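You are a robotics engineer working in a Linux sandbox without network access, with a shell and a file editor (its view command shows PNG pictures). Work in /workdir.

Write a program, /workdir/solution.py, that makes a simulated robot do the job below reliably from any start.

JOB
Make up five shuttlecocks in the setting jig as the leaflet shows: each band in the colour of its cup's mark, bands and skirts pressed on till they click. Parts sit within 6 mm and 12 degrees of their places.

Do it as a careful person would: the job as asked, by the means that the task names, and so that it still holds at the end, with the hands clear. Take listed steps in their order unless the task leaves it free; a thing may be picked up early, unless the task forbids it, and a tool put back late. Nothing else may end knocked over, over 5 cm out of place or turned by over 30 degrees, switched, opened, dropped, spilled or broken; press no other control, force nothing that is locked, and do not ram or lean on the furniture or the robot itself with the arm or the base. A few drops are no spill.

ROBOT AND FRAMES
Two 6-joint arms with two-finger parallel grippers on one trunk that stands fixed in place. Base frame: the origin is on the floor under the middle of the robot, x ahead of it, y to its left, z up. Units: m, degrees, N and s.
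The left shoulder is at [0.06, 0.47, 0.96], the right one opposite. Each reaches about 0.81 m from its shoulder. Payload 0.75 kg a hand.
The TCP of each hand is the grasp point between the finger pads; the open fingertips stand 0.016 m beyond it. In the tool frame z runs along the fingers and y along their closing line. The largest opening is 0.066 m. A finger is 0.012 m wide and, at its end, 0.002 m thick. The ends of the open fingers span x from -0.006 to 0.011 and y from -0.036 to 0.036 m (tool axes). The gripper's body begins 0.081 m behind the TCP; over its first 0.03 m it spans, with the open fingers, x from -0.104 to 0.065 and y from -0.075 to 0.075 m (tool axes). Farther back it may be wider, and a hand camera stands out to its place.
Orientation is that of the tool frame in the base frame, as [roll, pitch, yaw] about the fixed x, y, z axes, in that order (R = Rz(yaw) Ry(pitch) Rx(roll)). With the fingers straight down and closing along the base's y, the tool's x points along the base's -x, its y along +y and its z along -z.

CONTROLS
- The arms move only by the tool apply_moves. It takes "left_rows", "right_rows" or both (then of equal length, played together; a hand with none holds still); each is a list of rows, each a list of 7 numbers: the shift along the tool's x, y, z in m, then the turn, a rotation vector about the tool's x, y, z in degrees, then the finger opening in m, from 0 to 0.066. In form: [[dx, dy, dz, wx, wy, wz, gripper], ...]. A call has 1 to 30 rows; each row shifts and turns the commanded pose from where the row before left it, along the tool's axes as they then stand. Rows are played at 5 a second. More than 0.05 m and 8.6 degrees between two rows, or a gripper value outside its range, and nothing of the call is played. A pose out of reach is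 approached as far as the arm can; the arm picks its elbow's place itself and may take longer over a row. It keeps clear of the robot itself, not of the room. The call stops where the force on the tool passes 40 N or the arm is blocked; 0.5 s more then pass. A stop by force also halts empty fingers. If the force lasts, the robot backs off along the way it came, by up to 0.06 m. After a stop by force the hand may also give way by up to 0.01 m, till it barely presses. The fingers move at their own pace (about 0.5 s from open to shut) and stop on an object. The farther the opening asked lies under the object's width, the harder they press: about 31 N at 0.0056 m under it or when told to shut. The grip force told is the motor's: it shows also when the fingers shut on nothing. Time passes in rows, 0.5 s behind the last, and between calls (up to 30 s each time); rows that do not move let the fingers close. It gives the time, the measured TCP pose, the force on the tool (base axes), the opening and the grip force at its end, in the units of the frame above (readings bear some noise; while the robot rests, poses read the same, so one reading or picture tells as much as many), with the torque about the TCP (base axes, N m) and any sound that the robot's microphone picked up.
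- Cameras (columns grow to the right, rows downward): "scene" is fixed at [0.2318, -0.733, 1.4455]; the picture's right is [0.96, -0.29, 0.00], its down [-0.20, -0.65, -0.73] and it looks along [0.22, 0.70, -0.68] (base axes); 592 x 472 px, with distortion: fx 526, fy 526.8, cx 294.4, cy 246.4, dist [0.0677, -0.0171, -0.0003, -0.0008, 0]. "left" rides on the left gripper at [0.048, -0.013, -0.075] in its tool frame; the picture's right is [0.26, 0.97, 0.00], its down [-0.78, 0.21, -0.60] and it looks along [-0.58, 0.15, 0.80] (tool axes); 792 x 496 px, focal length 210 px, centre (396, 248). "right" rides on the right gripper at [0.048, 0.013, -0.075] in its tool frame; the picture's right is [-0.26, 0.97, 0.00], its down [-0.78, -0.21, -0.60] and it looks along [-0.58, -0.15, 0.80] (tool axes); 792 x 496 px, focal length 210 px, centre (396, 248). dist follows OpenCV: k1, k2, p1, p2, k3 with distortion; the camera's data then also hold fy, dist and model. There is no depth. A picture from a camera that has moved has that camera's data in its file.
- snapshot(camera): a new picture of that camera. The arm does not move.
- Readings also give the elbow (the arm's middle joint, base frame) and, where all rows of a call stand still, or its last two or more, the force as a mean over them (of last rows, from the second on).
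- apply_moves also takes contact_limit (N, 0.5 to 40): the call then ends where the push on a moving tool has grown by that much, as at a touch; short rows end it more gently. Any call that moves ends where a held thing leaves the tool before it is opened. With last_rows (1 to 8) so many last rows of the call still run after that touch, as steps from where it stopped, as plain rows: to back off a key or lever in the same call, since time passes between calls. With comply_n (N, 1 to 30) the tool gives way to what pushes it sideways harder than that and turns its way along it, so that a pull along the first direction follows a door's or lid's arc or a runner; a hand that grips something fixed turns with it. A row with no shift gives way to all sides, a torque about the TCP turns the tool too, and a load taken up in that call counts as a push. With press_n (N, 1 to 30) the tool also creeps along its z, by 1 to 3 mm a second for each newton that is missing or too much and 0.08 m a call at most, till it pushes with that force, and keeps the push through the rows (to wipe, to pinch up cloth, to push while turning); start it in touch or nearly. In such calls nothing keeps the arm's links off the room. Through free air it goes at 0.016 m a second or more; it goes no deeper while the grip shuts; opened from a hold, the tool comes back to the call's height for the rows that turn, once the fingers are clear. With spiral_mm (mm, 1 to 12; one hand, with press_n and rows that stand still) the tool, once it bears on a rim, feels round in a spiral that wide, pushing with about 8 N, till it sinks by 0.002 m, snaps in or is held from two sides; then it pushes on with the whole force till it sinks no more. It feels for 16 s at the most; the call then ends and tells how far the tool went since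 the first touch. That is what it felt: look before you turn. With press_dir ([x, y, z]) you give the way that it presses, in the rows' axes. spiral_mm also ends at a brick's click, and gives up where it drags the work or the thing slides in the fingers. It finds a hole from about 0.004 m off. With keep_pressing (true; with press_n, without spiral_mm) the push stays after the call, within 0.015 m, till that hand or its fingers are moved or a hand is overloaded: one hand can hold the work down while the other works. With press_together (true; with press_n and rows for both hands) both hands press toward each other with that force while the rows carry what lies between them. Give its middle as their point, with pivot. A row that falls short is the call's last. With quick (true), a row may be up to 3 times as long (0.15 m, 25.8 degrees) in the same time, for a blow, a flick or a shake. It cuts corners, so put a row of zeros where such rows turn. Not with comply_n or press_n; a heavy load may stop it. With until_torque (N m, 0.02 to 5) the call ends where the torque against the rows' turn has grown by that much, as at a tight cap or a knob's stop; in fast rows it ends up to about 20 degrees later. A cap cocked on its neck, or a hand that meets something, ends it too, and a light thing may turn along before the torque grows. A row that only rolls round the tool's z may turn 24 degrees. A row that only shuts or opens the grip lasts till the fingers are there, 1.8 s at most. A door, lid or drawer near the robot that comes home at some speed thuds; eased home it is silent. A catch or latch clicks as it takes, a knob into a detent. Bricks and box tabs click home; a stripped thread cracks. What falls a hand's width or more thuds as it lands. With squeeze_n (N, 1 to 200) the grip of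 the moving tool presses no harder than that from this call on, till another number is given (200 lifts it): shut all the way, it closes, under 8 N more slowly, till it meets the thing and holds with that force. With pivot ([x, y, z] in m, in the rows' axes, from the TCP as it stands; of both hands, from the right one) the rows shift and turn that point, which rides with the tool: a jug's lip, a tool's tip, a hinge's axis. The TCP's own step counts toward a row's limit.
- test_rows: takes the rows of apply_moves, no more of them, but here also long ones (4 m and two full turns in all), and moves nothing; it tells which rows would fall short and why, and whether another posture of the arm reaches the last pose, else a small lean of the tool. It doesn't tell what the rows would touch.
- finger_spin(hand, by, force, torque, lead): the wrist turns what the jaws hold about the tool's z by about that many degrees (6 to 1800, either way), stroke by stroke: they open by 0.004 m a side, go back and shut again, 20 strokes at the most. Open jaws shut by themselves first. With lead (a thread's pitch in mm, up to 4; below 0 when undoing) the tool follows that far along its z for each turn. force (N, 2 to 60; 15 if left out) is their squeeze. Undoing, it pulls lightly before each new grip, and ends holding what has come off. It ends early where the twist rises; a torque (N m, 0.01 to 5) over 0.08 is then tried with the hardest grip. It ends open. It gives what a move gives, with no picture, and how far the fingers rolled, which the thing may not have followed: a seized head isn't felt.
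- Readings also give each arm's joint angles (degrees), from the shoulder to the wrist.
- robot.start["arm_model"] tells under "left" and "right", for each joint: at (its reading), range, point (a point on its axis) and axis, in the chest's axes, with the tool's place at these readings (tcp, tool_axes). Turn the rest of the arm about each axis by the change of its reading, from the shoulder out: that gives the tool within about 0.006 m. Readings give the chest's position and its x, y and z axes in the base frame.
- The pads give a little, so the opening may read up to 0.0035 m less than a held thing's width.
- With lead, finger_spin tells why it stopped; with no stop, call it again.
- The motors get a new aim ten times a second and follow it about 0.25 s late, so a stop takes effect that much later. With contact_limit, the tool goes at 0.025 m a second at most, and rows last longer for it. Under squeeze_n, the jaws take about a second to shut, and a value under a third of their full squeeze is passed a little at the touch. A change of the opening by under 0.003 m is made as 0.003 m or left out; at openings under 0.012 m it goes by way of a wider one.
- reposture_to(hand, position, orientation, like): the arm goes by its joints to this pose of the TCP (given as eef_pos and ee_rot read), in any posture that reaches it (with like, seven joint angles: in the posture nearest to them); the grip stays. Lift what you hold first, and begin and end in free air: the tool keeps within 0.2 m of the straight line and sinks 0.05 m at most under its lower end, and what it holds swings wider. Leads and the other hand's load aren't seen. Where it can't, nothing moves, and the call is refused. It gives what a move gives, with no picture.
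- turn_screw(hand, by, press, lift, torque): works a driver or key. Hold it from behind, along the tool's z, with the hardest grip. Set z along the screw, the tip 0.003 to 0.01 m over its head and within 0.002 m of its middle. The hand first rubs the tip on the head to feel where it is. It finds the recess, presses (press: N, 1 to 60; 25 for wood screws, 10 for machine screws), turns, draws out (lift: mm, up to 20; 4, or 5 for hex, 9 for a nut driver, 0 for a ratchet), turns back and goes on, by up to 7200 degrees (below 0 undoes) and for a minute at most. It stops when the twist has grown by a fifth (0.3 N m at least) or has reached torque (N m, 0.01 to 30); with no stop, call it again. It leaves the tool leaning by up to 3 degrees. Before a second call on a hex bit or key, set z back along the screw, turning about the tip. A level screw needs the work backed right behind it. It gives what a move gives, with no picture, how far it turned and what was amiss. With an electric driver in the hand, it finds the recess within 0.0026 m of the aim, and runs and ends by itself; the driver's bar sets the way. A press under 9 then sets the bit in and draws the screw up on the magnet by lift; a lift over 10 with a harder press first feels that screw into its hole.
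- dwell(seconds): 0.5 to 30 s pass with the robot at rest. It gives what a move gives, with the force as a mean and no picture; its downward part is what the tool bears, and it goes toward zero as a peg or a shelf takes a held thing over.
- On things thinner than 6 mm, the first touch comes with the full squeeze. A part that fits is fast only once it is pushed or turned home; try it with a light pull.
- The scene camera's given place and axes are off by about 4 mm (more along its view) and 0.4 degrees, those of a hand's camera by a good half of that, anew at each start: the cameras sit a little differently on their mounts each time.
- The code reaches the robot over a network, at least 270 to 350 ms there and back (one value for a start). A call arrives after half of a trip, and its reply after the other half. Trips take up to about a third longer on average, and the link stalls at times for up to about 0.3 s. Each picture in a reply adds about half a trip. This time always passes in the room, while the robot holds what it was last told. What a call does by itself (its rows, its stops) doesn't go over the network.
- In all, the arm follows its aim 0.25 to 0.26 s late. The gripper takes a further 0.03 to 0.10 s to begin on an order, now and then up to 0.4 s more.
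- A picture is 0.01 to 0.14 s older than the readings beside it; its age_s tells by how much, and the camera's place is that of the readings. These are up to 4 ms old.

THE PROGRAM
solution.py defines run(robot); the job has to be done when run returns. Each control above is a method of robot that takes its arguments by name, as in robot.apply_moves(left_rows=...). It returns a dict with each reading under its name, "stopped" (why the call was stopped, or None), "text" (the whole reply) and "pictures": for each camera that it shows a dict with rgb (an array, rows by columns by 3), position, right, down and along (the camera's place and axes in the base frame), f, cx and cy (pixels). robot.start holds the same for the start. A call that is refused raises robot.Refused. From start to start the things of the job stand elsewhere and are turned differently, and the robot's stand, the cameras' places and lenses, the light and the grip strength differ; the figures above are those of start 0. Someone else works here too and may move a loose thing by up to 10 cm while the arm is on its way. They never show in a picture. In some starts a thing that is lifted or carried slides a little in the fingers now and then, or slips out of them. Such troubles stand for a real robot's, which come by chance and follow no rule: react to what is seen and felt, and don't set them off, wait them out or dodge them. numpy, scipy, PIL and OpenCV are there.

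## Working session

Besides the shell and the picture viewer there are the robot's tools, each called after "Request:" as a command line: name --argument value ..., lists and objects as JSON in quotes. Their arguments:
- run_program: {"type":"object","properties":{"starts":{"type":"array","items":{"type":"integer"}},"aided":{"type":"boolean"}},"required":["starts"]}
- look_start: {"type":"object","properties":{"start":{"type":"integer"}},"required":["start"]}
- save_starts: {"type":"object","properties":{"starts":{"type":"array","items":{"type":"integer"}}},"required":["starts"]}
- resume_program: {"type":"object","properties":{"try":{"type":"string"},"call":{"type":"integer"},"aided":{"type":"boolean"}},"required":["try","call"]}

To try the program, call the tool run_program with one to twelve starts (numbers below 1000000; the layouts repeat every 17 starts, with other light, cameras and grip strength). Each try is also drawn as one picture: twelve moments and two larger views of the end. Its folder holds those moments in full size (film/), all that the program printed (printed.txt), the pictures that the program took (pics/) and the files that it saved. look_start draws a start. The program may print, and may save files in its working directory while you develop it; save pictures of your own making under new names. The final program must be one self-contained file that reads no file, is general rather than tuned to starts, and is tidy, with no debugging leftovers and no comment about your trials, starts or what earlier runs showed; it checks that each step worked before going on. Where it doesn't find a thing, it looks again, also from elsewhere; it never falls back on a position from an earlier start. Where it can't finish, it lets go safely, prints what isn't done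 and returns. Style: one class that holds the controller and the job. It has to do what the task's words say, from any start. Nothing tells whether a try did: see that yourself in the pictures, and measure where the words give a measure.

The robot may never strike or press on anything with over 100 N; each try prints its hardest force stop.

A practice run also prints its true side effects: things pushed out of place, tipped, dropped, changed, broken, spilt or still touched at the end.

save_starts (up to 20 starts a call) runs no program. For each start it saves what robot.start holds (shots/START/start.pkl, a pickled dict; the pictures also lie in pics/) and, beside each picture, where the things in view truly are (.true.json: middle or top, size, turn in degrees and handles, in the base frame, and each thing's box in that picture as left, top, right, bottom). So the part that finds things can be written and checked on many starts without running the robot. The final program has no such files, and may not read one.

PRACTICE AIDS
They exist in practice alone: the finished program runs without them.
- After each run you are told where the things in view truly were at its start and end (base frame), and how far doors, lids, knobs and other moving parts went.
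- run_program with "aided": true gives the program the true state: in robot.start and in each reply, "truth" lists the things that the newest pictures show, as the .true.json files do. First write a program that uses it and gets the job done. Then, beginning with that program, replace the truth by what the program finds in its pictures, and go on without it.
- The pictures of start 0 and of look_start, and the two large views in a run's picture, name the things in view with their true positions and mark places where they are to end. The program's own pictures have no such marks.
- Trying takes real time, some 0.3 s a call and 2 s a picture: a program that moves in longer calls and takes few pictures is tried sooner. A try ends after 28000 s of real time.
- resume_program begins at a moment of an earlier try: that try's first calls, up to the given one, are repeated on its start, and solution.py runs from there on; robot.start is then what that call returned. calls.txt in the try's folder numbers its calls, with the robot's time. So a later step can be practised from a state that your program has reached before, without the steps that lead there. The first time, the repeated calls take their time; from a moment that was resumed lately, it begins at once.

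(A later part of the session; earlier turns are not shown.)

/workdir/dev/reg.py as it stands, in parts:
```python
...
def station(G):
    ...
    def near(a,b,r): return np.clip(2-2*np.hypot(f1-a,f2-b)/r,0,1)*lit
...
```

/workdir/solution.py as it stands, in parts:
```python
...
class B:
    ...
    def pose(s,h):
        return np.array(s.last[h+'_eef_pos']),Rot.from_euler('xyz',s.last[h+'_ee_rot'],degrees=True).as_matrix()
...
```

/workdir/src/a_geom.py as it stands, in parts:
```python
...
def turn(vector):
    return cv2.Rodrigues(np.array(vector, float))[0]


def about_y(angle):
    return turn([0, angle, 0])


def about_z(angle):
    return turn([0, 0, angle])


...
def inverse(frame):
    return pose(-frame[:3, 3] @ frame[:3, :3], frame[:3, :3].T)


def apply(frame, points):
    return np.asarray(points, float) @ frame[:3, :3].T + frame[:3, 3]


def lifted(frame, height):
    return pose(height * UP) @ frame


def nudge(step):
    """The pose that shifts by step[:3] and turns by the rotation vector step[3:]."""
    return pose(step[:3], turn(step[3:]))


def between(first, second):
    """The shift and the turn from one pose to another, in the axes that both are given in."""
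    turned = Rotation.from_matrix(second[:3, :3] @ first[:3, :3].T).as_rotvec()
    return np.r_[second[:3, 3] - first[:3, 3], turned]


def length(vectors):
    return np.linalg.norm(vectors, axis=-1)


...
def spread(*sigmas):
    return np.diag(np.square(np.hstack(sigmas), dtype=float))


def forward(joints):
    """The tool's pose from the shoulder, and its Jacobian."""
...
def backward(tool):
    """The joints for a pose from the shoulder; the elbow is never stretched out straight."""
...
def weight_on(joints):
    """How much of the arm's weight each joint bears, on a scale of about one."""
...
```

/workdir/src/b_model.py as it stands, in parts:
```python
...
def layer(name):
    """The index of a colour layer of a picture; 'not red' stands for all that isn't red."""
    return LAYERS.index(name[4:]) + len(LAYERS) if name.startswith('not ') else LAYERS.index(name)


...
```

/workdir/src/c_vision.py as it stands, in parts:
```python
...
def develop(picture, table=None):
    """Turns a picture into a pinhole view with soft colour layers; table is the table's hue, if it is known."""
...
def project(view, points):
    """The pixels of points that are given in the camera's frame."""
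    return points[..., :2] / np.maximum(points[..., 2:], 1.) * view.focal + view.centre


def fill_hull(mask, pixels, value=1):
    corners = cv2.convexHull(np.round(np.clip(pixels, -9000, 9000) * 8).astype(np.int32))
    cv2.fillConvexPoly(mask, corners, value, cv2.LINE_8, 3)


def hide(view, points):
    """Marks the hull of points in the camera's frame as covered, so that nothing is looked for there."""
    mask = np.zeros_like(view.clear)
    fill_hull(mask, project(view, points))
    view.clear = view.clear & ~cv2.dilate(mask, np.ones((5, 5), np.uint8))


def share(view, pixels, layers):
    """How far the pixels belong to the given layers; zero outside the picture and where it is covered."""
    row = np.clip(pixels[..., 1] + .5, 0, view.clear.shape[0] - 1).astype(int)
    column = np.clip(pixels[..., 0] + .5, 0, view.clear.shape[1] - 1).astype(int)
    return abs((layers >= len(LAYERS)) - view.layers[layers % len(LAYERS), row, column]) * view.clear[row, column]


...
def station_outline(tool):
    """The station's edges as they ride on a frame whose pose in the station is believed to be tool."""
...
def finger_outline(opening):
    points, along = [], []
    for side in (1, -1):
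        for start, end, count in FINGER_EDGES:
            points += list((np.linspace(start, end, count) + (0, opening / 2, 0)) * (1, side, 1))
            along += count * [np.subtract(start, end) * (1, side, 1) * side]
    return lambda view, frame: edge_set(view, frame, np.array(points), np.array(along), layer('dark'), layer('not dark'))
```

```bash
cd /workdir && cat > src/e_core.py <<'E'


# ---------------------------------------------------------------- the controller and the job

# What lies between an arm's readings and its true pose: joint offsets, sag, slack, a nudge of its base, one of its tool.
OFFSETS, SAG, SLACK, BASE, TOOL = (slice(first, first + 6) for first in range(0, 30, 6))
SLACK_SIGMA = np.array([.05, .08, .08, .2, .25, .1]) * DEG
ARM_DOUBT = spread(np.array([1.5, 1, 1, 3.5, 2.5, 2, 0, .4, .5, .3, .4, 0]) * DEG, SLACK_SIGMA,
                   [12, 12, 6, .4 * DEG, .4 * DEG, DEG, 1, 1, 1, .2 * DEG, .2 * DEG, 0])
# How far each joint rests from its command: drooping under the arm's weight, and held back by friction.
DROOP = np.array([0, .82, .95, .3, .3, 0]) * DEG
FRICTION = np.array([.12, .33, .5, .3, .3, .3]) * DEG
LOADED_FRICTION = np.array([0, .36, 0, 0, 0, 0]) * DEG
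STIFFNESS = np.array([40, 265, 220, 120, 120, 50]) * 1000.


class ShuttleJob:
    def __init__(self, robot):
        self.robot = robot
        self.station = pose((0, 0, TABLE_HEIGHT))
        self.arms = [SimpleNamespace(name=name, errors=np.zeros(30), doubt=ARM_DOUBT, camera=HAND_CAMERA[name],
                                     table=None, opening=OPEN, lag=np.zeros((2, 6)), way=np.zeros(6), joints=None)
                     for name in SHOULDER]
        self.left, self.right = self.arms
        self.note(robot.start)

    # ------------------------------------------------------------ where the hands truly are

    def note(self, reply):
        """Takes over the readings of a reply."""
        self.reply = reply
        for arm in self.arms:
            axes = Rotation.from_euler('xyz', reply[arm.name + '_ee_rot'], degrees=True).as_matrix()
            joints = backward(pose(np.array(reply[arm.name + '_eef_pos']) * 1000 - SHOULDER[arm.name], axes))
            if arm.joints is not None:
                kept = np.ones(30)
                kept[SLACK] = np.exp(-length(joints - arm.joints) / (60 * DEG))
                arm.errors, arm.doubt = arm.errors * kept, arm.doubt * np.outer(kept, kept) + ARM_DOUBT * (1 - kept ** 2)
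            arm.joints, arm.width = joints, reply[arm.name + '_width'] * 1000
            arm.force = np.array(reply[arm.name + '_wrist_force'])

    def base(self, arm, errors):
        return inverse(self.station) @ pose(SHOULDER[arm.name]) @ nudge(errors[BASE])

    def tool(self, arm, errors=None):
        """The tool's true pose in the station."""
        errors = arm.errors if errors is None else errors
        links = arm.joints + errors[OFFSETS] + errors[SLACK] + errors[SAG] * weight_on(arm.joints)
        return self.base(arm, errors) @ forward(links)[0] @ nudge(errors[TOOL])

    def joints_for(self, arm, tool):
        """The readings at which the tool truly has a pose."""
        errors = arm.errors
        links = backward(inverse(self.base(arm, errors)) @ tool @ inverse(nudge(errors[TOOL])))
        joints = links - errors[OFFSETS] - errors[SLACK]
        return joints - errors[SAG] * weight_on(joints)

    def snapshot(self, arm):
        """A view from a hand's camera, with the fingers marked as covering it."""
        view = develop(self.robot.snapshot(camera=arm.name)['pictures'][arm.name], arm.table)
        arm.table = view.table
        for side in (1, -1):
            hide(view, apply(inverse(arm.camera), (FINGER_HULL + (0, arm.width / 2, 0)) * (1, side, 1)))
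        view.pose = self.tool(arm) @ arm.camera
        return view

    def look(self, arm):
        """Takes a picture and learns from the station's edges in it where the hand truly is."""
        view = self.snapshot(arm)
        for _ in range(2):
            tool = self.tool(arm)
            effect = np.array([between(np.eye(4), inverse(self.tool(arm, arm.errors + 1e-4 * change)) @ tool)
                               for change in np.eye(30)]).T / 1e-4
            doubt = effect @ arm.doubt @ effect.T + spread([.1] * 3, [.06 * DEG] * 3)
            match = fit(view, inverse(arm.camera), doubt, station_outline(tool))
            view.placed = match.hits >= 40 and match.quality > .25
            if view.placed:
                gain = arm.doubt @ effect.T @ np.linalg.inv(doubt)
                arm.doubt = arm.doubt - gain @ (doubt - match.doubt) @ gain.T
                arm.errors = arm.errors + gain @ match.step
                view.pose = tool @ inverse(nudge(match.step)) @ arm.camera
            break
        view.match = match
        return view

    def calibrate_camera(self, arm):
        """Finds how the camera sits on the hand from the open fingers in its picture."""
        view = develop(self.robot.snapshot(camera=arm.name)['pictures'][arm.name])
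        frame = inverse(HAND_CAMERA[arm.name])
        match = fit(view, frame, spread([2.5] * 3, [.2 * DEG] * 3), finger_outline(arm.width))
        if match.quality > .5:
            arm.camera = inverse(frame @ nudge(match.step))
        return match.quality > .5

    def find_station(self):
        """Slides a plan of the station over what all three cameras see of the table."""
        self.station = pose((0, 0, TABLE_HEIGHT))
        picture = self.robot.snapshot(camera='scene')['pictures']['scene']
        scene = develop(picture)
        scene.pose = inverse(self.station) @ pose(np.array(picture['position']) * 1000,
                                                  np.array([picture[axis] for axis in ('right', 'down', 'along')]).T)
        cell, layers = 4, np.array([layer(name) for name in ('table', 'tray', 'pale')])
        ground = np.moveaxis(np.mgrid[-100:1000:cell, -700:800:cell, 5:6], 0, -1)[:, :, 0]
        seen = 0
        for view, blur in [(scene, 1)] + [(self.snapshot(arm), 4) for arm in self.arms]:
            pixels = project(view, apply(inverse(view.pose), ground))
            seen = seen + cv2.GaussianBlur(share(view, pixels[:, :, None], layers).astype(np.float32), (0, 0), blur)
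        corner, best = np.array([-200, -360]), -np.inf
        for yaw in np.arange(-20, 21) * DEG:
            plan = np.zeros((150, 220, 3), np.float32)
            for margin in (16, 0):
                for middle, half, _, _, colour, _ in PLATES:
                    outline = middle + np.array([(1, 1), (1, -1), (-1, -1), (-1, 1)]) * np.add(half, margin)
                    value = (1, -1, -1) if margin else (-1, 1, 0) if colour == 'tray' else (-1, 0, 1)
                    fill_hull(plan, ((outline @ about_z(yaw)[:2, :2].T - corner) / cell)[:, ::-1], value)
            _, score, _, (column, row) = cv2.minMaxLoc(cv2.matchTemplate(seen, plan, cv2.TM_CCORR))
            if score > best:
                best, found = score, pose((*(ground[row, column, :2] - corner), TABLE_HEIGHT), about_z(yaw))
        self.station = found

    # ------------------------------------------------------------ moving

    def reposture(self, arm, joints):
        """Goes to these joints through free air; afterwards the arm's command is known for certain."""
        arm.command = forward(joints)[0]
        self.note(self.robot.reposture_to(
            hand=arm.name, position=((arm.command[:3, 3] + SHOULDER[arm.name]) / 1000).tolist(),
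            orientation=Rotation.from_matrix(arm.command[:3, :3]).as_euler('xyz', degrees=True).tolist()))

    def play(self, arm, commands, **options):
        """Sends commanded poses as rows; tells whether all of them were played."""
        rows = []
        for command in commands:
            step = between(np.eye(4), inverse(arm.command) @ command)
            pieces = int(max(length(step[:3]) / 48, length(step[3:]) / (8.4 * DEG))) + 1
            for piece in range(pieces):
                shift = step[:3] @ turn(step[3:] * piece / pieces)
                rows.append(np.r_[shift / 1000 / pieces, step[3:] / DEG / pieces, arm.opening / 1000].tolist())
            arm.command = command
        for first in range(0, len(rows), 30):
            self.note(self.robot.apply_moves(**{arm.name + '_rows': rows[first:first + 30]}, **options))
            if self.reply['stopped']:
                arm.command = forward(arm.joints)[0]
                return False
        return True

    def command_for(self, arm, joints, way, push=0.):
        """The command that brings the joints to a place as they move this way and push the tool down."""
        weight = weight_on(joints)
        ahead = way * (FRICTION + LOADED_FRICTION * abs(weight) + arm.lag[1]) + arm.lag[0] - DROOP * weight
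        return forward(joints + ahead - push * forward(joints)[1][2] / STIFFNESS)[0]

    def move(self, arm, *goals, pace=25.):
        """Moves the tool along straight lines through true poses, by pace mm a row."""
        commands, start, first = [], self.tool(arm), arm.joints
        before = first
        for goal in goals:
            step = between(start, goal)
            count = int(max(length(step[:3]), 200 * length(step[3:])) / pace) + 1
            for part in np.arange(1, count + 1) / count:
                joints = self.joints_for(arm, pose(start[:3, 3] + part * step[:3], turn(part * step[3:]) @ start[:3, :3]))
                travel = (joints - before) * count
                way = np.clip(travel / (.04 * DEG), -1, 1)
                if not commands and pace < 10:
                    commands.append(self.command_for(arm, first, .6 * way))
                commands.append(self.command_for(arm, joints, way))
                before = joints
            start = goal
        if pace < 10:
            last = [inverse(commands[-1]) @ command for command in commands[-2:]]
            back = between(last[1], last[0])
            commands[-1:-1] = [commands[-1] @ nudge(back * min(1., rest / max(length(back[:3]), 1e-6))) for rest in (1.2, .4)]
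        done = self.play(arm, commands + commands[-1:])
        arm.aim, arm.way, arm.travel = before, way, travel
        miss = (before - arm.joints) * (abs(travel) > .5 * DEG)
        if done and pace < 10 and abs(miss).max() < .6 * DEG:
            arm.lag = arm.lag + self.learning * np.array([miss, miss * way])
        return done

    learning = .1

    def settle(self, arm, goal, within=.6, tries=6):
        """Creeps to a pose till the readings agree with it."""
        for _ in range(tries):
            if length(between(self.tool(arm), goal)[:3]) < within or not self.move(arm, goal, pace=3.):
                break

    def grip(self, arm, opening, **options):
        arm.opening = opening
        return self.play(arm, [arm.command] * 2, **options)

    def over(self, arm, place, held, swing=0.):
        """The tool's pose that has a held part upright at a place, swung by an angle out of the arm's plane."""
        out = place - self.base(arm, arm.errors)[:3, 3]
        return pose(place, about_z(np.arctan2(out[1], out[0]) + swing)) @ inverse(held)

    def lookout(self, arm, bearing=48., reach=350., height=210., tilt=25.):
        """Joints from which a hand's camera overlooks the table."""
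        heading = about_z(-np.sign(SHOULDER[arm.name][1]) * bearing * DEG)
        return backward(pose(heading @ (reach, 0, TABLE_HEIGHT + height - SHOULDER[arm.name][2]),
                             heading @ about_y(np.pi - tilt * DEG)))


def grasp(height, tilt, depth=13.):
    """A part's pose in the tool when the pads meet it at a height, depth beyond the TCP, leaning by tilt."""
    return pose((2.8, 0, depth)) @ inverse(pose(height * UP, about_y(np.pi - tilt)))
E
cat > dev/x_base.py <<'E'


import pickle, time, traceback
np.set_printoptions(suppress=True, linewidth=250, precision=2)
class Spy:
    def __init__(s, robot):
        s.r = robot; s.start = robot.start; s.Refused = robot.Refused; s.n = 0; s.truth = robot.start.get('truth')
    def __getattr__(s, k):
        f = getattr(s.r, k)
        def g(**kw):
            s.n += 1
            r = f(**kw)
            if r.get('truth'): s.truth = r['truth']
            s.lastpic = r.get('pictures') or getattr(s, '__dict__').get('lastpic')
            return r
        return g
class X(ShuttleJob):
    def __init__(s, robot):
        s.log = []; s.txt = open('log.txt', 'w')
        super().__init__(Spy(robot))
    def say(s, *a):
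        print('[%d]' % s.robot.n, *a, file=s.txt, flush=True)
    def extra(s):
        return [l for l in s.reply['text'].split('\n') if l and not l.startswith(('left_', 'right_', 'clock', 'chest', 'left joints allow', 'right joints allow'))]
    def play(s, arm, commands, **kw):
        r = super().play(arm, commands, **kw)
        if s.extra() or s.reply['stopped']: s.say('TEXT', s.reply['stopped'], s.extra(), {k: v for k, v in s.reply.items() if not k.startswith(('left_', 'right_', 'chest', 'text', 'pictures', 'truth', 'stopped'))})
        return r
    def move(s, arm, *goals, **kw):
        lag = arm.lag.copy(); q0 = arm.joints
        r = super().move(arm, *goals, **kw)
        e = between(goals[-1], s.tool(arm)); Z = about_z(arm.joints[0])
        s.log.append(dict(kind='move', hand=arm.name, n=s.robot.n, q=arm.joints, q0=q0, aim=arm.aim, way=arm.way, travel=arm.travel, cmd=backward(arm.command), lag=lag, pace=kw.get('pace', 25), force=arm.force))
        s.say('move', arm.name[0], kw, 'at', s.tool(arm)[:3, 3], 'err', e[:3] @ Z, 'dq', (arm.joints - arm.aim) / DEG, 'F', arm.force @ Z, 'w %.1f' % arm.width)
        return r
    def grip(s, arm, opening, **kw):
        r = super().grip(arm, opening, **kw)
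        s.say('grip', arm.name[0], opening, kw, 'w %.1f' % arm.width, s.reply[arm.name + '_grasp_force'], 'at', s.tool(arm)[:3, 3], 'F', arm.force @ about_z(arm.joints[0]))
        return r
    def look(s, arm, tag='', **kw):
        T0 = s.tool(arm)
        v = super().look(arm, **kw); m = v.match; e = between(T0, v.pose @ inverse(arm.camera)); Z = about_z(arm.joints[0])
        s.say('look', arm.name[0], tag, 'innov', e[:3] @ Z, e[3:] @ Z / DEG, m.hits, '%.2f' % m.quality, 'sd', np.sqrt(np.diag(m.doubt))[:3])
        s.log.append(dict(kind='look', hand=arm.name, tag=tag, n=s.robot.n, q=arm.joints, pose=v.pose, camera=arm.camera, T0=T0, step=m.step, doubt=m.doubt, hits=m.hits, quality=m.quality, width=arm.width, truth=s.robot.truth, station=s.station, errors=arm.errors, way=arm.way, force=arm.force, table=v.table, held=getattr(arm, 'held', None)))
        return v
    def things(s, word):
        return [dict(t, at=np.array(t['centre']) * 1000 - s.o) for t in s.robot.truth if word in t['name']]
    def tell(s, word, near):
        c = sorted(s.things(word), key=lambda t: length(t['at'][:2] - near[:2]))
        if c: s.say('TRUTH', c[0]['name'], c[0]['at'], 'tilt', c[0].get('tilt'), c[0]['foot_top_z'])
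    def boot(s):
        if s.robot.truth:
            s.o = np.array([t for t in s.robot.truth if t['name'].startswith('red')][0]['centre']) * 1000 - (0, -266, 19)
            s.first = s.things('')
        for arm in s.arms: s.reposture(arm, s.lookout(arm))
        for arm in s.arms: s.say('cam', s.calibrate_camera(arm), arm.camera[:3, 3])
        s.find_station(); s.say('station', s.station[:3, 3], np.arctan2(s.station[1, 0], s.station[0, 0]) / DEG, getattr(s, 'o', None))
        for arm in s.arms: s.look(arm, 'first')
    def home(s, arm):
        T = s.tool(arm)
        if T[2, 3] < 140: s.move(arm, lifted(T, 140 - T[2, 3]))
        s.reposture(arm, s.lookout(arm))
    def main(s):
        try: s.go()
        except Exception: traceback.print_exc(); s.say(traceback.format_exc())
        pickle.dump(s.log, open('log.pkl', 'wb')); print('calls', s.robot.n, 'clock', s.reply['clock'])
E
cat > dev/x1.py <<'E'
class X1(X):
    def go(s):
        s.boot()
        L, R = s.arms
        for arm, spots in ((L, [(CUPS[0], 45, 10), (CUPS[1], 35, 25), (SEATS['cork'][1], 40, 0), (SEATS['cork'][2], 40, 25), (SEATS['cork'][0], 45, 40), (SEATS['skirt'][0], 90, 0), (SEATS['skirt'][1], 90, 20), (SEATS['skirt'][4], 90, 35)]),
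                           (R, [(CUPS[4], 35, 0), (CUPS[3], 40, 40), (SEATS['band'][1], 35, 0), (SEATS['band'][0], 35, 25), (SEATS['band'][0], 40, 40), (SEATS['cork'][4], 45, 45), (s.cone(), 85, 10), (s.cone() - (30, 10), 85, 35)])):
            for xy, z, tilt in spots:
                T = s.over(arm, np.r_[xy, z], grasp(0, tilt * DEG, 16))
                T0 = s.tool(arm)
                s.move(arm, lifted(T0, max(0, 130 - T0[2, 3])), lifted(T, 130 - T[2, 3]))
                s.look(arm, 'high')
                s.move(arm, lifted(T, 12), pace=8); s.settle(arm, lifted(T, 12)); s.look(arm, 'mid')
                s.settle(arm, lifted(T, 12)); s.move(arm, T, pace=2); s.look(arm, 'low')
            s.home(arm)
    def cone(s):
        return min((t['at'][:2] for t in s.first if 'cone' in t['name']), key=lambda p: abs(length(p + s.o[:2] - (60, -470)) - 500))
def run(robot): X1(robot).main()
E
cat > mk.sh <<'E'
#!/bin/sh
cd /workdir
if [ -n "$1" ]; then cat src/[a-y]_*.py dev/x_base.py dev/$1.py > solution.py; else cat src/*.py > solution.py; fi
python -m py_compile solution.py
E
chmod +x mk.sh; ./mk.sh x1
```

```text
(no output)
```

Request:
run_program --starts '[1,11]' --aided true

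```text
start 1: the program ran to its end; ended at 960 s after 322 calls; force stops 0; side effects: none; picture: runs/009_start1/film.png
truly, at the start (base frame, m): blank cork middle [0.335, 0.166, 0.757], turned -90.0 degrees; setting cone middle [0.592, -0.209, 0.775], turned -96.0 degrees; blank cork middle [0.335, 0.118, 0.757], turned -90.0 degrees; setting cone middle [0.392, -0.291, 0.775], turned -61.0 degrees; blank cork middle [0.335, 0.07, 0.757], turned -90.0 degrees; setting cone middle [0.563, -0.405, 0.775], turned 138.0 degrees; blank cork middle [0.335, 0.022, 0.757], turned -90.0 degrees; setting cone middle [0.585, -0.108, 0.775], turned 31.0 degrees; blank cork middle [0.335, -0.026, 0.757], turned -90.0 degrees; setting cone middle [0.622, -0.308, 0.775], turned -14.0 degrees; green speed band middle [0.335, -0.22, 0.759], turned 90.0 degrees; glued skirt middle [0.4, 0.258, 0.781], turned 90.0 degrees; blue speed band middle [0.335, -0.124, 0.759], turned 90.0 degrees; glued skirt middle [0.49, 0.258, 0.781], turned 90.0 degrees; red speed band middle [0.335, -0.316, 0.759], turned 90.0 degrees; glued skirt middle [0.355, 0.342, 0.781], turned 90.0 degrees
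truly, at the end (base frame, m): setting cone middle [0.592, -0.209, 0.775], turned -96.0 degrees; setting cone middle [0.383, -0.387, 0.775], turned -66.0 degrees; blank cork middle [0.335, 0.07, 0.757], turned -90.0 degrees; setting cone middle [0.563, -0.405, 0.775], turned 138.0 degrees; blank cork middle [0.335, 0.022, 0.757], turned -90.0 degrees; setting cone middle [0.585, -0.108, 0.775], turned 31.0 degrees; blank cork middle [0.335, -0.026, 0.757], turned -90.0 degrees; setting cone middle [0.622, -0.308, 0.775], turned -14.0 degrees; green speed band middle [0.335, -0.22, 0.759], turned 90.0 degrees; blue speed band middle [0.335, -0.124, 0.759], turned 90.0 degrees; glued skirt middle [0.49, 0.258, 0.781], turned 90.0 degrees; red speed band middle [0.335, -0.316, 0.759], turned 90.0 degrees; glued skirt middle [0.355, 0.342, 0.781], turned 90.0 degrees; blue speed band middle [0.335, -0.268, 0.759], turned 90.0 degrees; glued skirt middle [0.445, 0.342, 0.781], turned 90.0 degrees; green speed band middle [0.335, -0.172, 0.759], turned 90.0 degrees
calls 322 clock 959.8

start 11: the program ran to its end; ended at 1019 s after 299 calls; force stops 1, the hardest at 42 N; side effects: none; picture: runs/009_start11/film.png
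truly, at the start (base frame, m): blank cork middle [0.385, 0.216, 0.757], turned -90.0 degrees; setting cone middle [0.699, -0.345, 0.775], turned 23.0 degrees; blank cork middle [0.385, 0.168, 0.757], turned -90.0 degrees; setting cone middle [0.452, -0.296, 0.775], turned 135.0 degrees; blank cork middle [0.385, 0.12, 0.757], turned -90.0 degrees; setting cone middle [0.554, -0.229, 0.775], turned -142.0 degrees; blank cork middle [0.385, 0.072, 0.757], turned -90.0 degrees; setting cone middle [0.709, -0.42, 0.775], turned -35.0 degrees; blank cork middle [0.385, 0.024, 0.757], turned -90.0 degrees; setting cone middle [0.568, -0.316, 0.775], turned -35.0 degrees; green speed band middle [0.385, -0.17, 0.759], turned 90.0 degrees; glued skirt middle [0.45, 0.308, 0.781], turned 90.0 degrees; blue speed band middle [0.385, -0.074, 0.759], turned 90.0 degrees; glued skirt middle [0.54, 0.308, 0.781], turned 90.0 degrees; red speed band middle [0.385, -0.266, 0.759], turned 90.0 degrees; glued skirt middle [0.405, 0.392, 0.781], turned 90.0 degrees
truly, at the end (base frame, m): blank cork middle [0.385, 0.216, 0.757], turned -90.0 degrees; setting cone middle [0.699, -0.345, 0.775], turned 23.0 degrees; blank cork middle [0.385, 0.168, 0.757], turned -90.0 degrees; setting cone middle [0.452, -0.296, 0.775], turned 135.0 degrees; blank cork middle [0.385, 0.12, 0.757], turned -90.0 degrees; setting cone middle [0.554, -0.229, 0.775], turned -142.0 degrees; blank cork middle [0.385, 0.072, 0.757], turned -90.0 degrees; setting cone middle [0.709, -0.42, 0.775], turned -35.0 degrees; blank cork middle [0.385, 0.024, 0.757], turned -90.0 degrees; setting cone middle [0.568, -0.316, 0.775], turned -35.0 degrees; green speed band middle [0.391, -0.165, 0.757], turned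 96.0 degrees; glued skirt middle [0.45, 0.308, 0.781], turned 90.0 degrees; blue speed band middle [0.385, -0.074, 0.759], turned 90.0 degrees; glued skirt middle [0.54, 0.308, 0.781], turned 90.0 degrees; red speed band middle [0.385, -0.266, 0.759], turned 90.0 degrees; glued skirt middle [0.405, 0.392, 0.781], turned 90.0 degrees
calls 299 clock 1019.2
```

```bash
cd /workdir; head -60 runs/009_start1/log.txt | cut -c1-220; grep -n TEXT runs/009_start*/log.txt | cut -c1-400; head -30 runs/009_start1/calls.txt | cut -c1-150
```

```text
[3] cam True [ 48.52 -13.89 -72.68]
[4] cam True [ 45.66  12.3  -72.91]
[7] station [336. -44. 740.] 0.0 [335. -50. 740.]
[8] look l first innov [-3.14  4.26  2.06] [ 0.27 -0.18 -2.1 ] 141 0.38 sd [0.82 0.59 0.9 ]
[9] look r first innov [ 7.99 10.32  6.25] [ 1.34 -3.19  0.49] 195 0.48 sd [0.5  0.67 0.62]
[10] move l {} at [132.95 188.84 132.44] err [1.79 2.51 2.44] dq [ 0.22  0.15 -0.78  0.16  0.65  0.28] F [-12.79   0.73   0.  ] w 66.0
[11] look l high innov [-0.95  2.65 -2.35] [-0.05 -0.13  0.02] 213 0.70 sd [0.31 0.16 0.17]
[12] move l {'pace': 8} at [131.24 187.24  74.5 ] err [1.46 0.2  1.25] dq [ 0.07  0.02 -0.29 -0.16  0.06  0.07] F [ 2.77 -0.7   4.1 ] w 66.0
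[13] move l {'pace': 3.0} at [132.03 188.14  74.29] err [1.51 1.4  1.05] dq [ 0.05  0.   -0.2   0.37 -0.09 -0.29] F [ 9.27  0.36 -1.2 ] w 66.0
[14] move l {'pace': 3.0} at [129.73 188.94  72.39] err [-0.78  0.56 -0.86] dq [ 0.05  0.01  0.16  0.02 -0.07  0.23] F [ 4.91 -0.63 -1.5 ] w 66.0
[15] move l {'pace': 3.0} at [129.34 188.94  72.39] err [-1.09  0.31 -0.86] dq [ 0.09  0.    0.15 -0.19  0.04  0.1 ] F [-3.07  0.59 -2.7 ] w 66.0
[16] move l {'pace': 3.0} at [131.93 187.74  74.39] err [1.68 1.02 1.15] dq [ 0.06 -0.03 -0.14  0.19 -0.22  0.03] F [-6.01 -0.4  -2.1 ] w 66.0
[17] move l {'pace': 3.0} at [127.12 188.53  71.09] err [-2.54 -1.42 -2.16] dq [-0.15 -0.    0.43 -0.01 -0.02 -0.25] F [0.09 0.99 1.5 ] w 66.0
[18] move l {'pace': 3.0} at [131.02 187.44  74.49] err [1.17 0.22 1.25] dq [-0.   -0.03 -0.2   0.09  0.03 -0.06] F [-7.84 -0.23 -1.5 ] w 66.0
[19] look l mid innov [-0.07 -0.38  0.39] [ 0.03 -0.   -0.04] 143 0.55 sd [0.17 0.11 0.14]
[20] move l {'pace': 3.0} at [130.43 187.2   73.07] err [ 0.86 -0.35 -0.17] dq [ 0.06  0.05 -0.04 -0.33 -0.23  0.41] F [ 4.14 -0.49  3.6 ] w 66.0
[21] move l {'pace': 3.0} at [129.82 189.08  72.26] err [-0.81  0.72 -0.99] dq [-0.01  0.07  0.06  0.32  0.07 -0.08] F [ 7.08  0.51 -5.5 ] w 66.0
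[22] move l {'pace': 3.0} at [131.13 187.09  73.97] err [1.47 0.01 0.72] dq [-0.02  0.07 -0.27  0.08 -0.01  0.07] F [ 2.83  0.64 -4.2 ] w 66.0
[23] move l {'pace': 3.0} at [129.72 187.69  72.57] err [ 0.   -0.41 -0.68] dq [-0.02  0.07  0.03 -0.08 -0.1  -0.33] F [13.69  0.5  -3.8 ] w 66.0
[24] move l {'pace': 3.0} at [130.23 188.39  73.66] err [-0.05  0.45  0.41] dq [ 0.04  0.   -0.11  0.03  0.2   0.26] F [ 0.4   0.46 -5.9 ] w 66.0
[25] move l {'pace': 3.0} at [131.02 188.09  73.66] err [0.76 0.72 0.41] dq [ 0.04  0.03 -0.14  0.13  0.01 -0.2 ] F [ 7.15  0.42 -0.3 ] w 66.0
[26] move l {'pace': 2} at [129.24 187.76  61.37] err [-0.41 -0.67  0.13] dq [-0.1  -0.18  0.35  0.1  -0.37 -0.03] F [ 3.05 -0.08  3.1 ] w 66.0
[27] look l low innov [-0.2  -0.05  0.08] [ 0.04  0.03 -0.03] 128 0.51 sd [0.13 0.09 0.14]
[28] move l {} at [126.55 104.01 130.46] err [ 1.83 -2.45  0.46] dq [-0.39  0.2  -0.4   0.68 -0.   -0.82] F [-11.24  -0.17   2.4 ] w 66.0
[29] look l high innov [0.31 0.12 0.09] [0.02 0.03 0.06] 270 0.80 sd [0.18 0.13 0.14]
[30] move l {'pace': 8} at [126.73 106.15  63.39] err [ 0.41 -0.84  0.7 ] dq [-0.16 -0.12  0.17  0.42 -0.35 -0.59] F [ 2.7  -0.66  4.2 ] w 66.0
[31] move l {'pace': 3.0} at [127.25 105.96  63.98] err [ 0.9  -0.61  1.29] dq [-0.05 -0.03 -0.2  -0.04  0.13  0.08] F [-12.16  -0.32   1.7 ] w 66.0
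[32] move l {'pace': 3.0} at [129.23 107.15  64.16] err [1.43 1.64 1.47] dq [ 0.05  0.01 -0.29  0.6   0.1  -0.55] F [2.83 0.04 3.5 ] w 66.0
[33] move l {'pace': 3.0} at [126.93 107.26  62.17] err [-0.25  0.08 -0.51] dq [ 0.04 -0.02  0.2  -0.19 -0.28  0.38] F [10.54 -0.36 -2.5 ] w 66.0
[34] look l mid innov [ 0.37 -0.22 -0.09] [ 0.1  -0.04  0.08] 166 0.69 sd [0.09 0.09 0.09]
[35] move l {'pace': 3.0} at [129.25 105.69  65.19] err [2.49 0.64 2.5 ] dq [-0.01  0.02 -0.49  0.39  0.13 -0.44] F [ 6.43  0.29 -5.  ] w 66.0
[36] move l {'pace': 3.0} at [127.94 106.48  63.29] err [1.01 0.26 0.6 ] dq [-0.02  0.01 -0.08  0.27 -0.17  0.01] F [10.25 -0.08 -3.1 ] w 66.0
[37] move l {'pace': 3.0} at [125.94 107.38  62.08] err [-1.03 -0.55 -0.6 ] dq [ 0.01  0.02 -0.02 -0.35  0.34  0.1 ] F [ 8.78 -0.88 -2.4 ] w 66.0
[38] move l {'pace': 3.0} at [128.25 106.99  62.78] err [0.86 0.83 0.1 ] dq [ 0.09  0.04 -0.02 -0.03 -0.27  0.19] F [ 8.35 -0.61 -3.7 ] w 66.0
[39] move l {'pace': 3.0} at [127.84 107.69  63.37] err [0.08 1.03 0.69] dq [ 0.03 -0.11  0.11  0.38 -0.14 -0.22] F [12.01  0.99 -6.8 ] w 66.0
[40] move l {'pace': 3.0} at [126.54 105.58  63.49] err [ 0.68 -1.38  0.8 ] dq [-0.24  0.01 -0.19  0.58  0.15 -0.64] F [-10.97   0.59   2.8 ] w 66.0
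[41] move l {'pace': 2} at [125.67 106.54  50.58] err [-0.61 -1.33 -0.11] dq [-0.16 -0.07  0.14  0.15 -0.02 -0.2 ] F [0.7  0.29 3.5 ] w 66.0
[42] look l low innov [-0.2  -0.17 -0.34] [0.07 0.06 0.08] 137 0.59 sd [0.08 0.09 0.09]
[43] move l {} at [  2.18 166.32 128.18] err [-0.13  0.68 -1.82] dq [ 0.23  0.24 -0.01 -0.38 -0.05  0.  ] F [11.03  0.09 -3.8 ] w 66.0
[44] look l high innov [-0.36  0.49 -0.04] [ 0.01  0.02 -0.04] 205 0.44 sd [0.19 0.14 0.24]
[45] move l {'pace': 8} at [  2.36 166.64  67.02] err [-0.28  1.01 -0.98] dq [ 0.    0.24 -0.22  0.36  0.31 -0.29] F [0.74 0.95 4.2 ] w 66.0
[46] move l {'pace': 3.0} at [  0.36 165.83  66.75] err [-0.86 -1.06 -1.25] dq [ 0.    0.11  0.09 -0.37 -0.    0.54] F [12.54 -0.03 -4.5 ] w 66.0
[47] move l {'pace': 3.0} at [  2.97 165.04  68.14] err [1.37 0.51 0.14] dq [ 0.02  0.15 -0.31  0.13  0.07  0.16] F [ 1.57  0.55 -6.3 ] w 66.0
[48] move l {'pace': 3.0} at [  2.87 164.94  68.24] err [1.38 0.37 0.24] dq [-0.    0.14 -0.32  0.13  0.1  -0.36] F [11.21  0.37 -3.7 ] w 66.0
[49] move l {'pace': 3.0} at [  1.66 165.93  67.14] err [-0.14  0.02 -0.86] dq [ 0.    0.13 -0.04  0.    0.02  0.32] F [12.15  0.27 -3.7 ] w 66.0
[50] move l {'pace': 3.0} at [  1.26 166.02  66.85] err [-0.47 -0.23 -1.15] dq [-0.03  0.06  0.16  0.   -0.21  0.08] F [11.84 -0.11 -5.6 ] w 66.0
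[51] move l {'pace': 3.0} at [  2.38 164.74  69.85] err [ 1.24 -0.14  1.85] dq [-0.02  0.04 -0.52 -0.01  0.59 -0.19] F [-1.92 -0.02 -5.4 ] w 66.0
[52] look l mid innov [0.4  0.24 0.35] [-0.05 -0.03  0.03] 173 0.39 sd [0.14 0.15 0.25]
[53] move l {'pace': 3.0} at [  2.17 166.54  67.18] err [-0.31  0.8  -0.82] dq [ 0.07 -0.03  0.24  0.1  -0.35  0.5 ] F [11.01 -0.37 -4.9 ] w 66.0
[54] move l {'pace': 3.0} at [  1.16 166.14  66.89] err [-0.61 -0.24 -1.11] dq [-0.01  0.07  0.14 -0.04 -0.13 -0.4 ] F [-8.37  0.82 -1.5 ] w 66.0
[55] move l {'pace': 3.0} at [  1.87 166.44  67.98] err [-0.42  0.5  -0.02] dq [-0.01 -0.02  0.05  0.21  0.05  0.26] F [ 0.22 -0.04 -6.  ] w 66.0
[56] move l {'pace': 3.0} at [  1.58 164.64  68.5 ] err [ 0.82 -0.83  0.5 ] dq [-0.01 -0.06 -0.01 -0.27 -0.17  0.04] F [-7.4  -0.06  0.7 ] w 66.0
[57] move l {'pace': 3.0} at [  2.06 166.34  68.17] err [-0.23  0.59  0.17] dq [ 0.   -0.01 -0.02  0.2   0.11 -0.22] F [-0.13 -0.66  2.8 ] w 66.0
[58] move l {'pace': 3.0} at [  1.77 165.04  68.09] err [ 0.62 -0.44  0.09] dq [-0.   -0.04  0.05 -0.15 -0.25 -0.03] F [ 6.76 -1.09  0.3 ] w 66.0
[59] move l {'pace': 2} at [  2.09 168.26  55.16] err [-1.72  1.8  -0.84] dq [ 0.16 -0.07  0.33  0.21 -0.09  0.41] F [-0.76 -0.16  1.6 ] w 66.0
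[60] look l low innov [-0.05 -0.29  0.08] [-0.07  0.04  0.01] 157 0.35 sd [0.13 0.14 0.23]
[61] move l {} at [ -1.29 124.65 130.05] err [-0.34  1.59  0.05] dq [ 0.15 -0.02 -0.04  0.19  0.2  -0.12] F [11.35  0.07 -2.9 ] w 66.0
[62] look l high innov [-0.11 -0.13 -0.05] [-0.05  0.07 -0.01] 186 0.41 sd [0.24 0.16 0.23]
[63] move l {'pace': 8} at [ -1.78 124.48  67.62] err [-0.47  1.09 -0.06] dq [ 0.04 -0.06  0.12  0.68 -0.07 -0.45] F [ 2.02 -0.42  5.4 ] w 66.0
[64] move l {'pace': 3.0} at [ -2.95 121.58  67.95] err [ 1.26 -1.52  0.27] dq [-0.02  0.12 -0.29 -1.16  0.13  1.33] F [-7.04  0.35  2.4 ] w 66.0
runs/009_start1/log.txt:68:[72] TEXT None ["left hand out of reach, approached as far as the arm can: row 8 (row 8: the arm can't take that pose from this posture; short by 0.005 m and 1.0 degrees)"] {'clock': 123.1, 'left hand out of reach, approached as far as the arm can': "row 8 (row 8: the arm can't take that pose from this posture; short by 0.005 m and 1.0 degrees)", "left joints allow a tur
runs/009_start1/log.txt:190:[194] TEXT None ["right hand out of reach, approached as far as the arm can: row 3 (row 3: the arm can't take that pose from this posture; short by 0.004 m and 1.0 degrees)"] {'clock': 352.8, 'right hand out of reach, approached as far as the arm can': "row 3 (row 3: the arm can't take that pose from this posture; short by 0.004 m and 1.0 degrees)", "right joints allow 
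runs/009_start1/log.txt:207:[211] TEXT None ["right hand out of reach, approached as far as the arm can: row 1 (row 1: the arm can't take that pose from this posture; short by 0.038 m and 1.0 degrees)"] {'clock': 435.4, 'right hand out of reach, approached as far as the arm can': "row 1 (row 1: the arm can't take that pose from this posture; short by 0.038 m and 1.0 degrees)", "right joints allow 
runs/009_start1/log.txt:226:[242] TEXT None ["right hand out of reach, approached as far as the arm can: row 6 (row 6: the arm can't take that pose from this posture; short by 0.02 m and 3.0 degrees)"] {'clock': 572.2, 'right hand out of reach, approached as far as the arm can': "row 6 (row 6: the arm can't take that pose from this posture; short by 0.02 m and 3.0 degrees)", "right joints allow a 
runs/009_start1/log.txt:245:[287] TEXT None ["right hand out of reach, approached as far as the arm can: row 6 (row 6: the arm can't take that pose from this posture; short by 0.006 m and 1.0 degrees)"] {'clock': 786.1, 'right hand out of reach, approached as far as the arm can': "row 6 (row 6: the arm can't take that pose from this posture; short by 0.006 m and 1.0 degrees)", "right joints allow 
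runs/009_start1/log.txt:248:[289] TEXT None ['right hand out of reach, approached as far as the arm can: row 4 (row 4: joint 6 at its end (1 is at the shoulder); short by 0.024 m and 3.0 degrees)'] {'clock': 788.8, 'right hand out of reach, approached as far as the arm can': 'row 4 (row 4: joint 6 at its end (1 is at the shoulder); short by 0.024 m and 3.0 degrees)', "right joints allow a turn abo
runs/009_start11/log.txt:58:[62] TEXT None ["left hand out of reach, approached as far as the arm can: row 3 (row 3: the arm can't take that pose from this posture; short by 0.006 m and 1.0 degrees)"] {'clock': 103.2, 'left hand out of reach, approached as far as the arm can': "row 3 (row 3: the arm can't take that pose from this posture; short by 0.006 m and 1.0 degrees)", "left joints allow a tu
runs/009_start11/log.txt:61:[64] TEXT None ["left hand out of reach, approached as far as the arm can: row 1 (row 1: the arm can't take that pose from this posture; short by 0.016 m and 7.0 degrees)"] {'clock': 104.8, 'left hand out of reach, approached as far as the arm can': "row 1 (row 1: the arm can't take that pose from this posture; short by 0.016 m and 7.0 degrees)", "left joints allow a tu
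runs/009_start11/log.txt:78:[94] TEXT None ["left hand out of reach, approached as far as the arm can: row 8 (row 8: the arm can't take that pose from this posture; short by 0.005 m and 1.0 degrees)"] {'clock': 233.9, 'left hand out of reach, approached as far as the arm can': "row 8 (row 8: the arm can't take that pose from this posture; short by 0.005 m and 1.0 degrees)", "left joints allow a tu
runs/009_start11/log.txt:81:[96] TEXT None ["left hand out of reach, approached as far as the arm can: row 1 (row 1: the arm can't take that pose from this posture; short by 0.028 m and 7.0 degrees)"] {'clock': 235.4, 'left hand out of reach, approached as far as the arm can': "row 1 (row 1: the arm can't take that pose from this posture; short by 0.028 m and 7.0 degrees)", "left joints allow a tu
runs/009_start11/log.txt:98:[125] TEXT None ['left hand out of reach, approached as far as the arm can: row 6 (row 6: joint 6 at its end (1 is at the shoulder); short by 0.024 m and 2.0 degrees)'] {'clock': 341.1, 'left hand out of reach, approached as far as the arm can': 'row 6 (row 6: joint 6 at its end (1 is at the shoulder); short by 0.024 m and 2.0 degrees)', "left joints allow a turn about 
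runs/009_start11/log.txt:169:[225] TEXT None ["right hand out of reach, approached as far as the arm can: row 9 (row 9: the arm can't take that pose from this posture; short by 0.003 m and 1.0 degrees)"] {'clock': 719.6, 'right hand out of reach, approached as far as the arm can': "row 9 (row 9: the arm can't take that pose from this posture; short by 0.003 m and 1.0 degrees)", "right joints allow
runs/009_start11/log.txt:186:[241] TEXT None ["right hand out of reach, approached as far as the arm can: row 1 (row 1: the arm can't take that pose from this posture; short by 0.035 m and 1.0 degrees)"] {'clock': 752.6, 'right hand out of reach, approached as far as the arm can': "row 1 (row 1: the arm can't take that pose from this posture; short by 0.035 m and 1.0 degrees)", "right joints allow
runs/009_start11/log.txt:189:[243] TEXT stopped in row 10 (right hand): the force on the tool passed its limit at 42 N (the readings are from after the stop); the commanded pose is now the measured one ['stops so far: 1, the hardest at 42 N', 'stopped in row 10 (right hand): the force on the tool passed its limit at 42 N (the readings are from after the stop); the commanded pose is now the measure
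runs/009_start11/log.txt:191:[245] TEXT None ['stops so far: 1, the hardest at 42 N'] {'clock': 769.1, "right joints allow a turn about the tool's z of": [350.0, -40.0], 'stops so far': '1, the hardest at 42 N'}
runs/009_start11/log.txt:193:[246] TEXT None ["right hand out of reach, approached as far as the arm can: row 1 (row 1: the arm can't take that pose from this posture; short by 0.007 m and 1.0 degrees)", 'stops so far: 1, the hardest at 42 N'] {'clock': 770.4, 'right hand out of reach, approached as far as the arm can': "row 1 (row 1: the arm can't take that pose from this posture; short by 0.007 
runs/009_start11/log.txt:195:[247] TEXT None ["right hand out of reach, approached as far as the arm can: row 1 (row 1: the arm can't take that pose from this posture; short by 0.016 m and 3.0 degrees)", 'stops so far: 1, the hardest at 42 N'] {'clock': 771.5, 'right hand out of reach, approached as far as the arm can': "row 1 (row 1: the arm can't take that pose from this posture; short by 0.016 
runs/009_start11/log.txt:197:[248] TEXT None ["right hand out of reach, approached as far as the arm can: row 1 (row 1: the arm can't take that pose from this posture; short by 0.019 m and 4.0 degrees)", 'stops so far: 1, the hardest at 42 N'] {'clock': 772.5, 'right hand out of reach, approached as far as the arm can': "row 1 (row 1: the arm can't take that pose from this posture; short by 0.019 
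runs/009_start11/log.txt:199:[249] TEXT None ["right hand out of reach, approached as far as the arm can: row 2 (row 2: the arm can't take that pose from this posture; short by 0.004 m and 1.0 degrees)", 'stops so far: 1, the hardest at 42 N'] {'clock': 774.3, 'right hand out of reach, approached as far as the arm can': "row 2 (row 2: the arm can't take that pose from this posture; short by 0.004 
runs/009_start11/log.txt:201:[250] TEXT None ['stops so far: 1, the hardest at 42 N'] {'clock': 780.0, "right joints allow a turn about the tool's z of": [210.0, -200.0], 'stops so far': '1, the hardest at 42 N'}
runs/009_start11/log.txt:204:[252] TEXT None ['stops so far: 1, the hardest at 42 N'] {'clock': 786.9, "right joints allow a turn about the tool's z of": [210.0, -200.0], 'stops so far': '1, the hardest at 42 N'}
runs/009_start11/log.txt:206:[253] TEXT None ['stops so far: 1, the hardest at 42 N'] {'clock': 793.3, "right joints allow a turn about the tool's z of": [210.0, -200.0], 'stops so far': '1, the hardest at 42 N'}
runs/009_start11/log.txt:208:[254] TEXT None ['stops so far: 1, the hardest at 42 N'] {'clock': 799.8, "right joints allow a turn about the tool's z of": [210.0, -200.0], 'stops so far': '1, the hardest at 42 N'}
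runs/009_start11/log.txt:210:[255] TEXT None ['stops so far: 1, the hardest at 42 N'] {'clock': 806.2, "right joints allow a turn about the tool's z of": [210.0, -200.0], 'stops so far': '1, the hardest at 42 N'}
runs/009_start11/log.txt:212:[256] TEXT None ['stops so far: 1, the hardest at 42 N'] {'clock': 812.6, "right joints allow a turn about the tool's z of": [200.0, -200.0], 'stops so far': '1, the hardest at 42 N'}
runs/009_start11/log.txt:214:[257] TEXT None ['stops so far: 1, the hardest at 42 N'] {'clock': 819.0, "right joints allow a turn about the tool's z of": [200.0, -200.0], 'stops so far': '1, the hardest at 42 N'}
runs/009_start11/log.txt:216:[259] TEXT None ['stops so far: 1, the hardest at 42 N'] {'clock': 829.3, "right joints allow a turn about the tool's z of": [170.0, -210.0], 'stops so far': '1, the hardest at 42 N'}
runs/009_start11/log.txt:219:[261] TEXT None ['right hand out of reach, approached as far as the arm can: row 18 (row 18: joint 4 at its end (1 is at the shoulder); short by 0.011 m and 3.0 degrees)', 'stops so far: 1, the hardest at 42 N'] {'clock': 834.6, 'right hand out of reach, approached as far as the arm can': 'row 18 (row 18: joint 4 at its end (1 is at the shoulder); short by 0.011 m and 
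runs/009_start11/log.txt:222:[263] TEXT None ['stops so far: 1, the hardest at 42 N'] {'clock': 839.2, "right joints allow a turn about the tool's z of": [0.0, -340.0], 'stops so far': '1, the hardest at 42 N'}
runs/009_start11/log.txt:224:[264] TEXT None ['stops so far: 1, the hardest at 42 N'] {'clock': 846.0, "right joints allow a turn about the tool's z of": [0.0, -340.0], 'stops so far': '1, the hardest at 42 N'}
runs/009_start11/log.txt:226:[265] TEXT None ['stops so far: 1, the hardest at 42 N'] {'clock': 852.6, "right joints allow a turn about the tool's z of": [0.0, -340.0], 'stops so far': '1, the hardest at 42 N'}
runs/009_start11/log.txt:228:[266] TEXT None ['stops so far: 1, the hardest at 42 N'] {'clock': 859.5, "right joints allow a turn about the tool's z of": [0.0, -340.0], 'stops so far': '1, the hardest at 42 N'}
runs/009_start11/log.txt:230:[267] TEXT None ['stops so far: 1, the hardest at 42 N'] {'clock': 866.1, "right joints allow a turn about the tool's z of": [0.0, -340.0], 'stops so far': '1, the hardest at 42 N'}
runs/009_start11/log.txt:232:[268] TEXT None ['stops so far: 1, the hardest at 42 N'] {'clock': 872.8, "right joints allow a turn about the tool's z of": [0.0, -340.0], 'stops so far': '1, the hardest at 42 N'}
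runs/009_start11/log.txt:234:[269] TEXT None ['stops so far: 1, the hardest at 42 N'] {'clock': 879.5, "right joints allow a turn about the tool's z of": [0.0, -340.0], 'stops so far': '1, the hardest at 42 N'}
runs/009_start11/log.txt:237:[271] TEXT None ['stops so far: 1, the hardest at 42 N'] {'clock': 886.6, "right joints allow a turn about the tool's z of": [0.0, -340.0], 'stops so far': '1, the hardest at 42 N'}
runs/009_start11/log.txt:239:[272] TEXT None ['stops so far: 1, the hardest at 42 N'] {'clock': 893.4, "right joints allow a turn about the tool's z of": [0.0, -340.0], 'stops so far': '1, the hardest at 42 N'}
runs/009_start11/log.txt:241:[273] TEXT None ['stops so far: 1, the hardest at 42 N'] {'clock': 900.1, "right joints allow a turn about the tool's z of": [0.0, -340.0], 'stops so far': '1, the hardest at 42 N'}
runs/009_start11/log.txt:243:[274] TEXT None ['stops so far: 1, the hardest at 42 N'] {'clock': 906.7, "right joints allow a turn about the tool's z of": [0.0, -340.0], 'stops so far': '1, the hardest at 42 N'}
runs/009_start11/log.txt:245:[275] TEXT None ['stops so far: 1, the hardest at 42 N'] {'clock': 913.3, "right joints allow a turn about the tool's z of": [0.0, -340.0], 'stops so far': '1, the hardest at 42 N'}
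runs/009_start11/log.txt:247:[276] TEXT None ['stops so far: 1, the hardest at 42 N'] {'clock': 920.0, "right joints allow a turn about the tool's z of": [0.0, -340.0], 'stops so far': '1, the hardest at 42 N'}
runs/009_start11/log.txt:249:[278] TEXT None ['stops so far: 1, the hardest at 42 N'] {'clock': 930.8, "right joints allow a turn about the tool's z of": [0.0, -340.0], 'stops so far': '1, the hardest at 42 N'}
runs/009_start11/log.txt:252:[280] TEXT None ['stops so far: 1, the hardest at 42 N'] {'clock': 933.4, "right joints allow a turn about the tool's z of": [60.0, -290.0], 'stops so far': '1, the hardest at 42 N'}
runs/009_start11/log.txt:255:[282] TEXT None ['stops so far: 1, the hardest at 42 N'] {'clock': 937.6, "right joints allow a turn about the tool's z of": [70.0, -280.0], 'stops so far': '1, the hardest at 42 N'}
runs/009_start11/log.txt:257:[283] TEXT None ['stops so far: 1, the hardest at 42 N'] {'clock': 943.3, "right joints allow a turn about the tool's z of": [70.0, -280.0], 'stops so far': '1, the hardest at 42 N'}
runs/009_start11/log.txt:259:[284] TEXT None ['stops so far: 1, the hardest at 42 N'] {'clock': 948.8, "right joints allow a turn about the tool's z of": [70.0, -280.0], 'stops so far': '1, the hardest at 42 N'}
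runs/009_start11/log.txt:261:[285] TEXT None ['stops so far: 1, the hardest at 42 N'] {'clock': 954.5, "right joints allow a turn about the tool's z of": [70.0, -280.0], 'stops so far': '1, the hardest at 42 N'}
runs/009_start11/log.txt:263:[286] TEXT None ['stops so far: 1, the hardest at 42 N'] {'clock': 960.2, "right joints allow a turn about the tool's z of": [70.0, -280.0], 'stops so far': '1, the hardest at 42 N'}
runs/009_start11/log.txt:265:[287] TEXT None ['stops so far: 1, the hardest at 42 N'] {'clock': 965.9, "right joints allow a turn about the tool's z of": [70.0, -280.0], 'stops so far': '1, the hardest at 42 N'}
runs/009_start11/log.txt:267:[288] TEXT None ['stops so far: 1, the hardest at 42 N'] {'clock': 971.6, "right joints allow a turn about the tool's z of": [70.0, -280.0], 'stops so far': '1, the hardest at 42 N'}
runs/009_start11/log.txt:270:[290] TEXT None ['stops so far: 1, the hardest at 42 N'] {'clock': 977.8, "right joints allow a turn about the tool's z of": [70.0, -280.0], 'stops so far': '1, the hardest at 42 N'}
runs/009_start11/log.txt:272:[291] TEXT None ['stops so far: 1, the hardest at 42 N'] {'clock': 983.5, "right joints allow a turn about the tool's z of": [70.0, -280.0], 'stops so far': '1, the hardest at 42 N'}
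runs/009_start11/log.txt:274:[292] TEXT None ['stops so far: 1, the hardest at 42 N'] {'clock': 989.1, "right joints allow a turn about the tool's z of": [70.0, -280.0], 'stops so far': '1, the hardest at 42 N'}
runs/009_start11/log.txt:276:[293] TEXT None ['stops so far: 1, the hardest at 42 N'] {'clock': 994.8, "right joints allow a turn about the tool's z of": [70.0, -280.0], 'stops so far': '1, the hardest at 42 N'}
runs/009_start11/log.txt:278:[294] TEXT None ['stops so far: 1, the hardest at 42 N'] {'clock': 1000.6, "right joints allow a turn about the tool's z of": [70.0, -280.0], 'stops so far': '1, the hardest at 42 N'}
runs/009_start11/log.txt:280:[295] TEXT None ['stops so far: 1, the hardest at 42 N'] {'clock': 1006.3, "right joints allow a turn about the tool's z of": [70.0, -280.0], 'stops so far': '1, the hardest at 42 N'}
runs/009_start11/log.txt:282:[297] TEXT None ['stops so far: 1, the hardest at 42 N'] {'clock': 1015.6, "right joints allow a turn about the tool's z of": [80.0, -270.0], 'stops so far': '1, the hardest at 42 N'}
1 2.2 s reposture_to
2 4.2 s reposture_to
3 4.5 s snapshot
4 5.1 s snapshot
5 5.6 s snapshot
6 6.0 s snapshot
7 6.5 s snapshot
8 7.3 s snapshot
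9 7.8 s snapshot
10 11.1 s apply_moves
11 11.4 s snapshot
12 14.9 s apply_moves
13 16.7 s apply_moves
14 18.6 s apply_moves
15 20.4 s apply_moves
16 22.2 s apply_moves
17 24.0 s apply_moves
18 26.1 s apply_moves
19 26.4 s snapshot
20 28.5 s apply_moves
21 30.3 s apply_moves
22 32.1 s apply_moves
23 33.9 s apply_moves
24 35.8 s apply_moves
25 37.6 s apply_moves
26 40.6 s apply_moves
27 40.9 s snapshot
28 43.5 s apply_moves
29 43.9 s snapshot
30 47.5 s apply_moves
```

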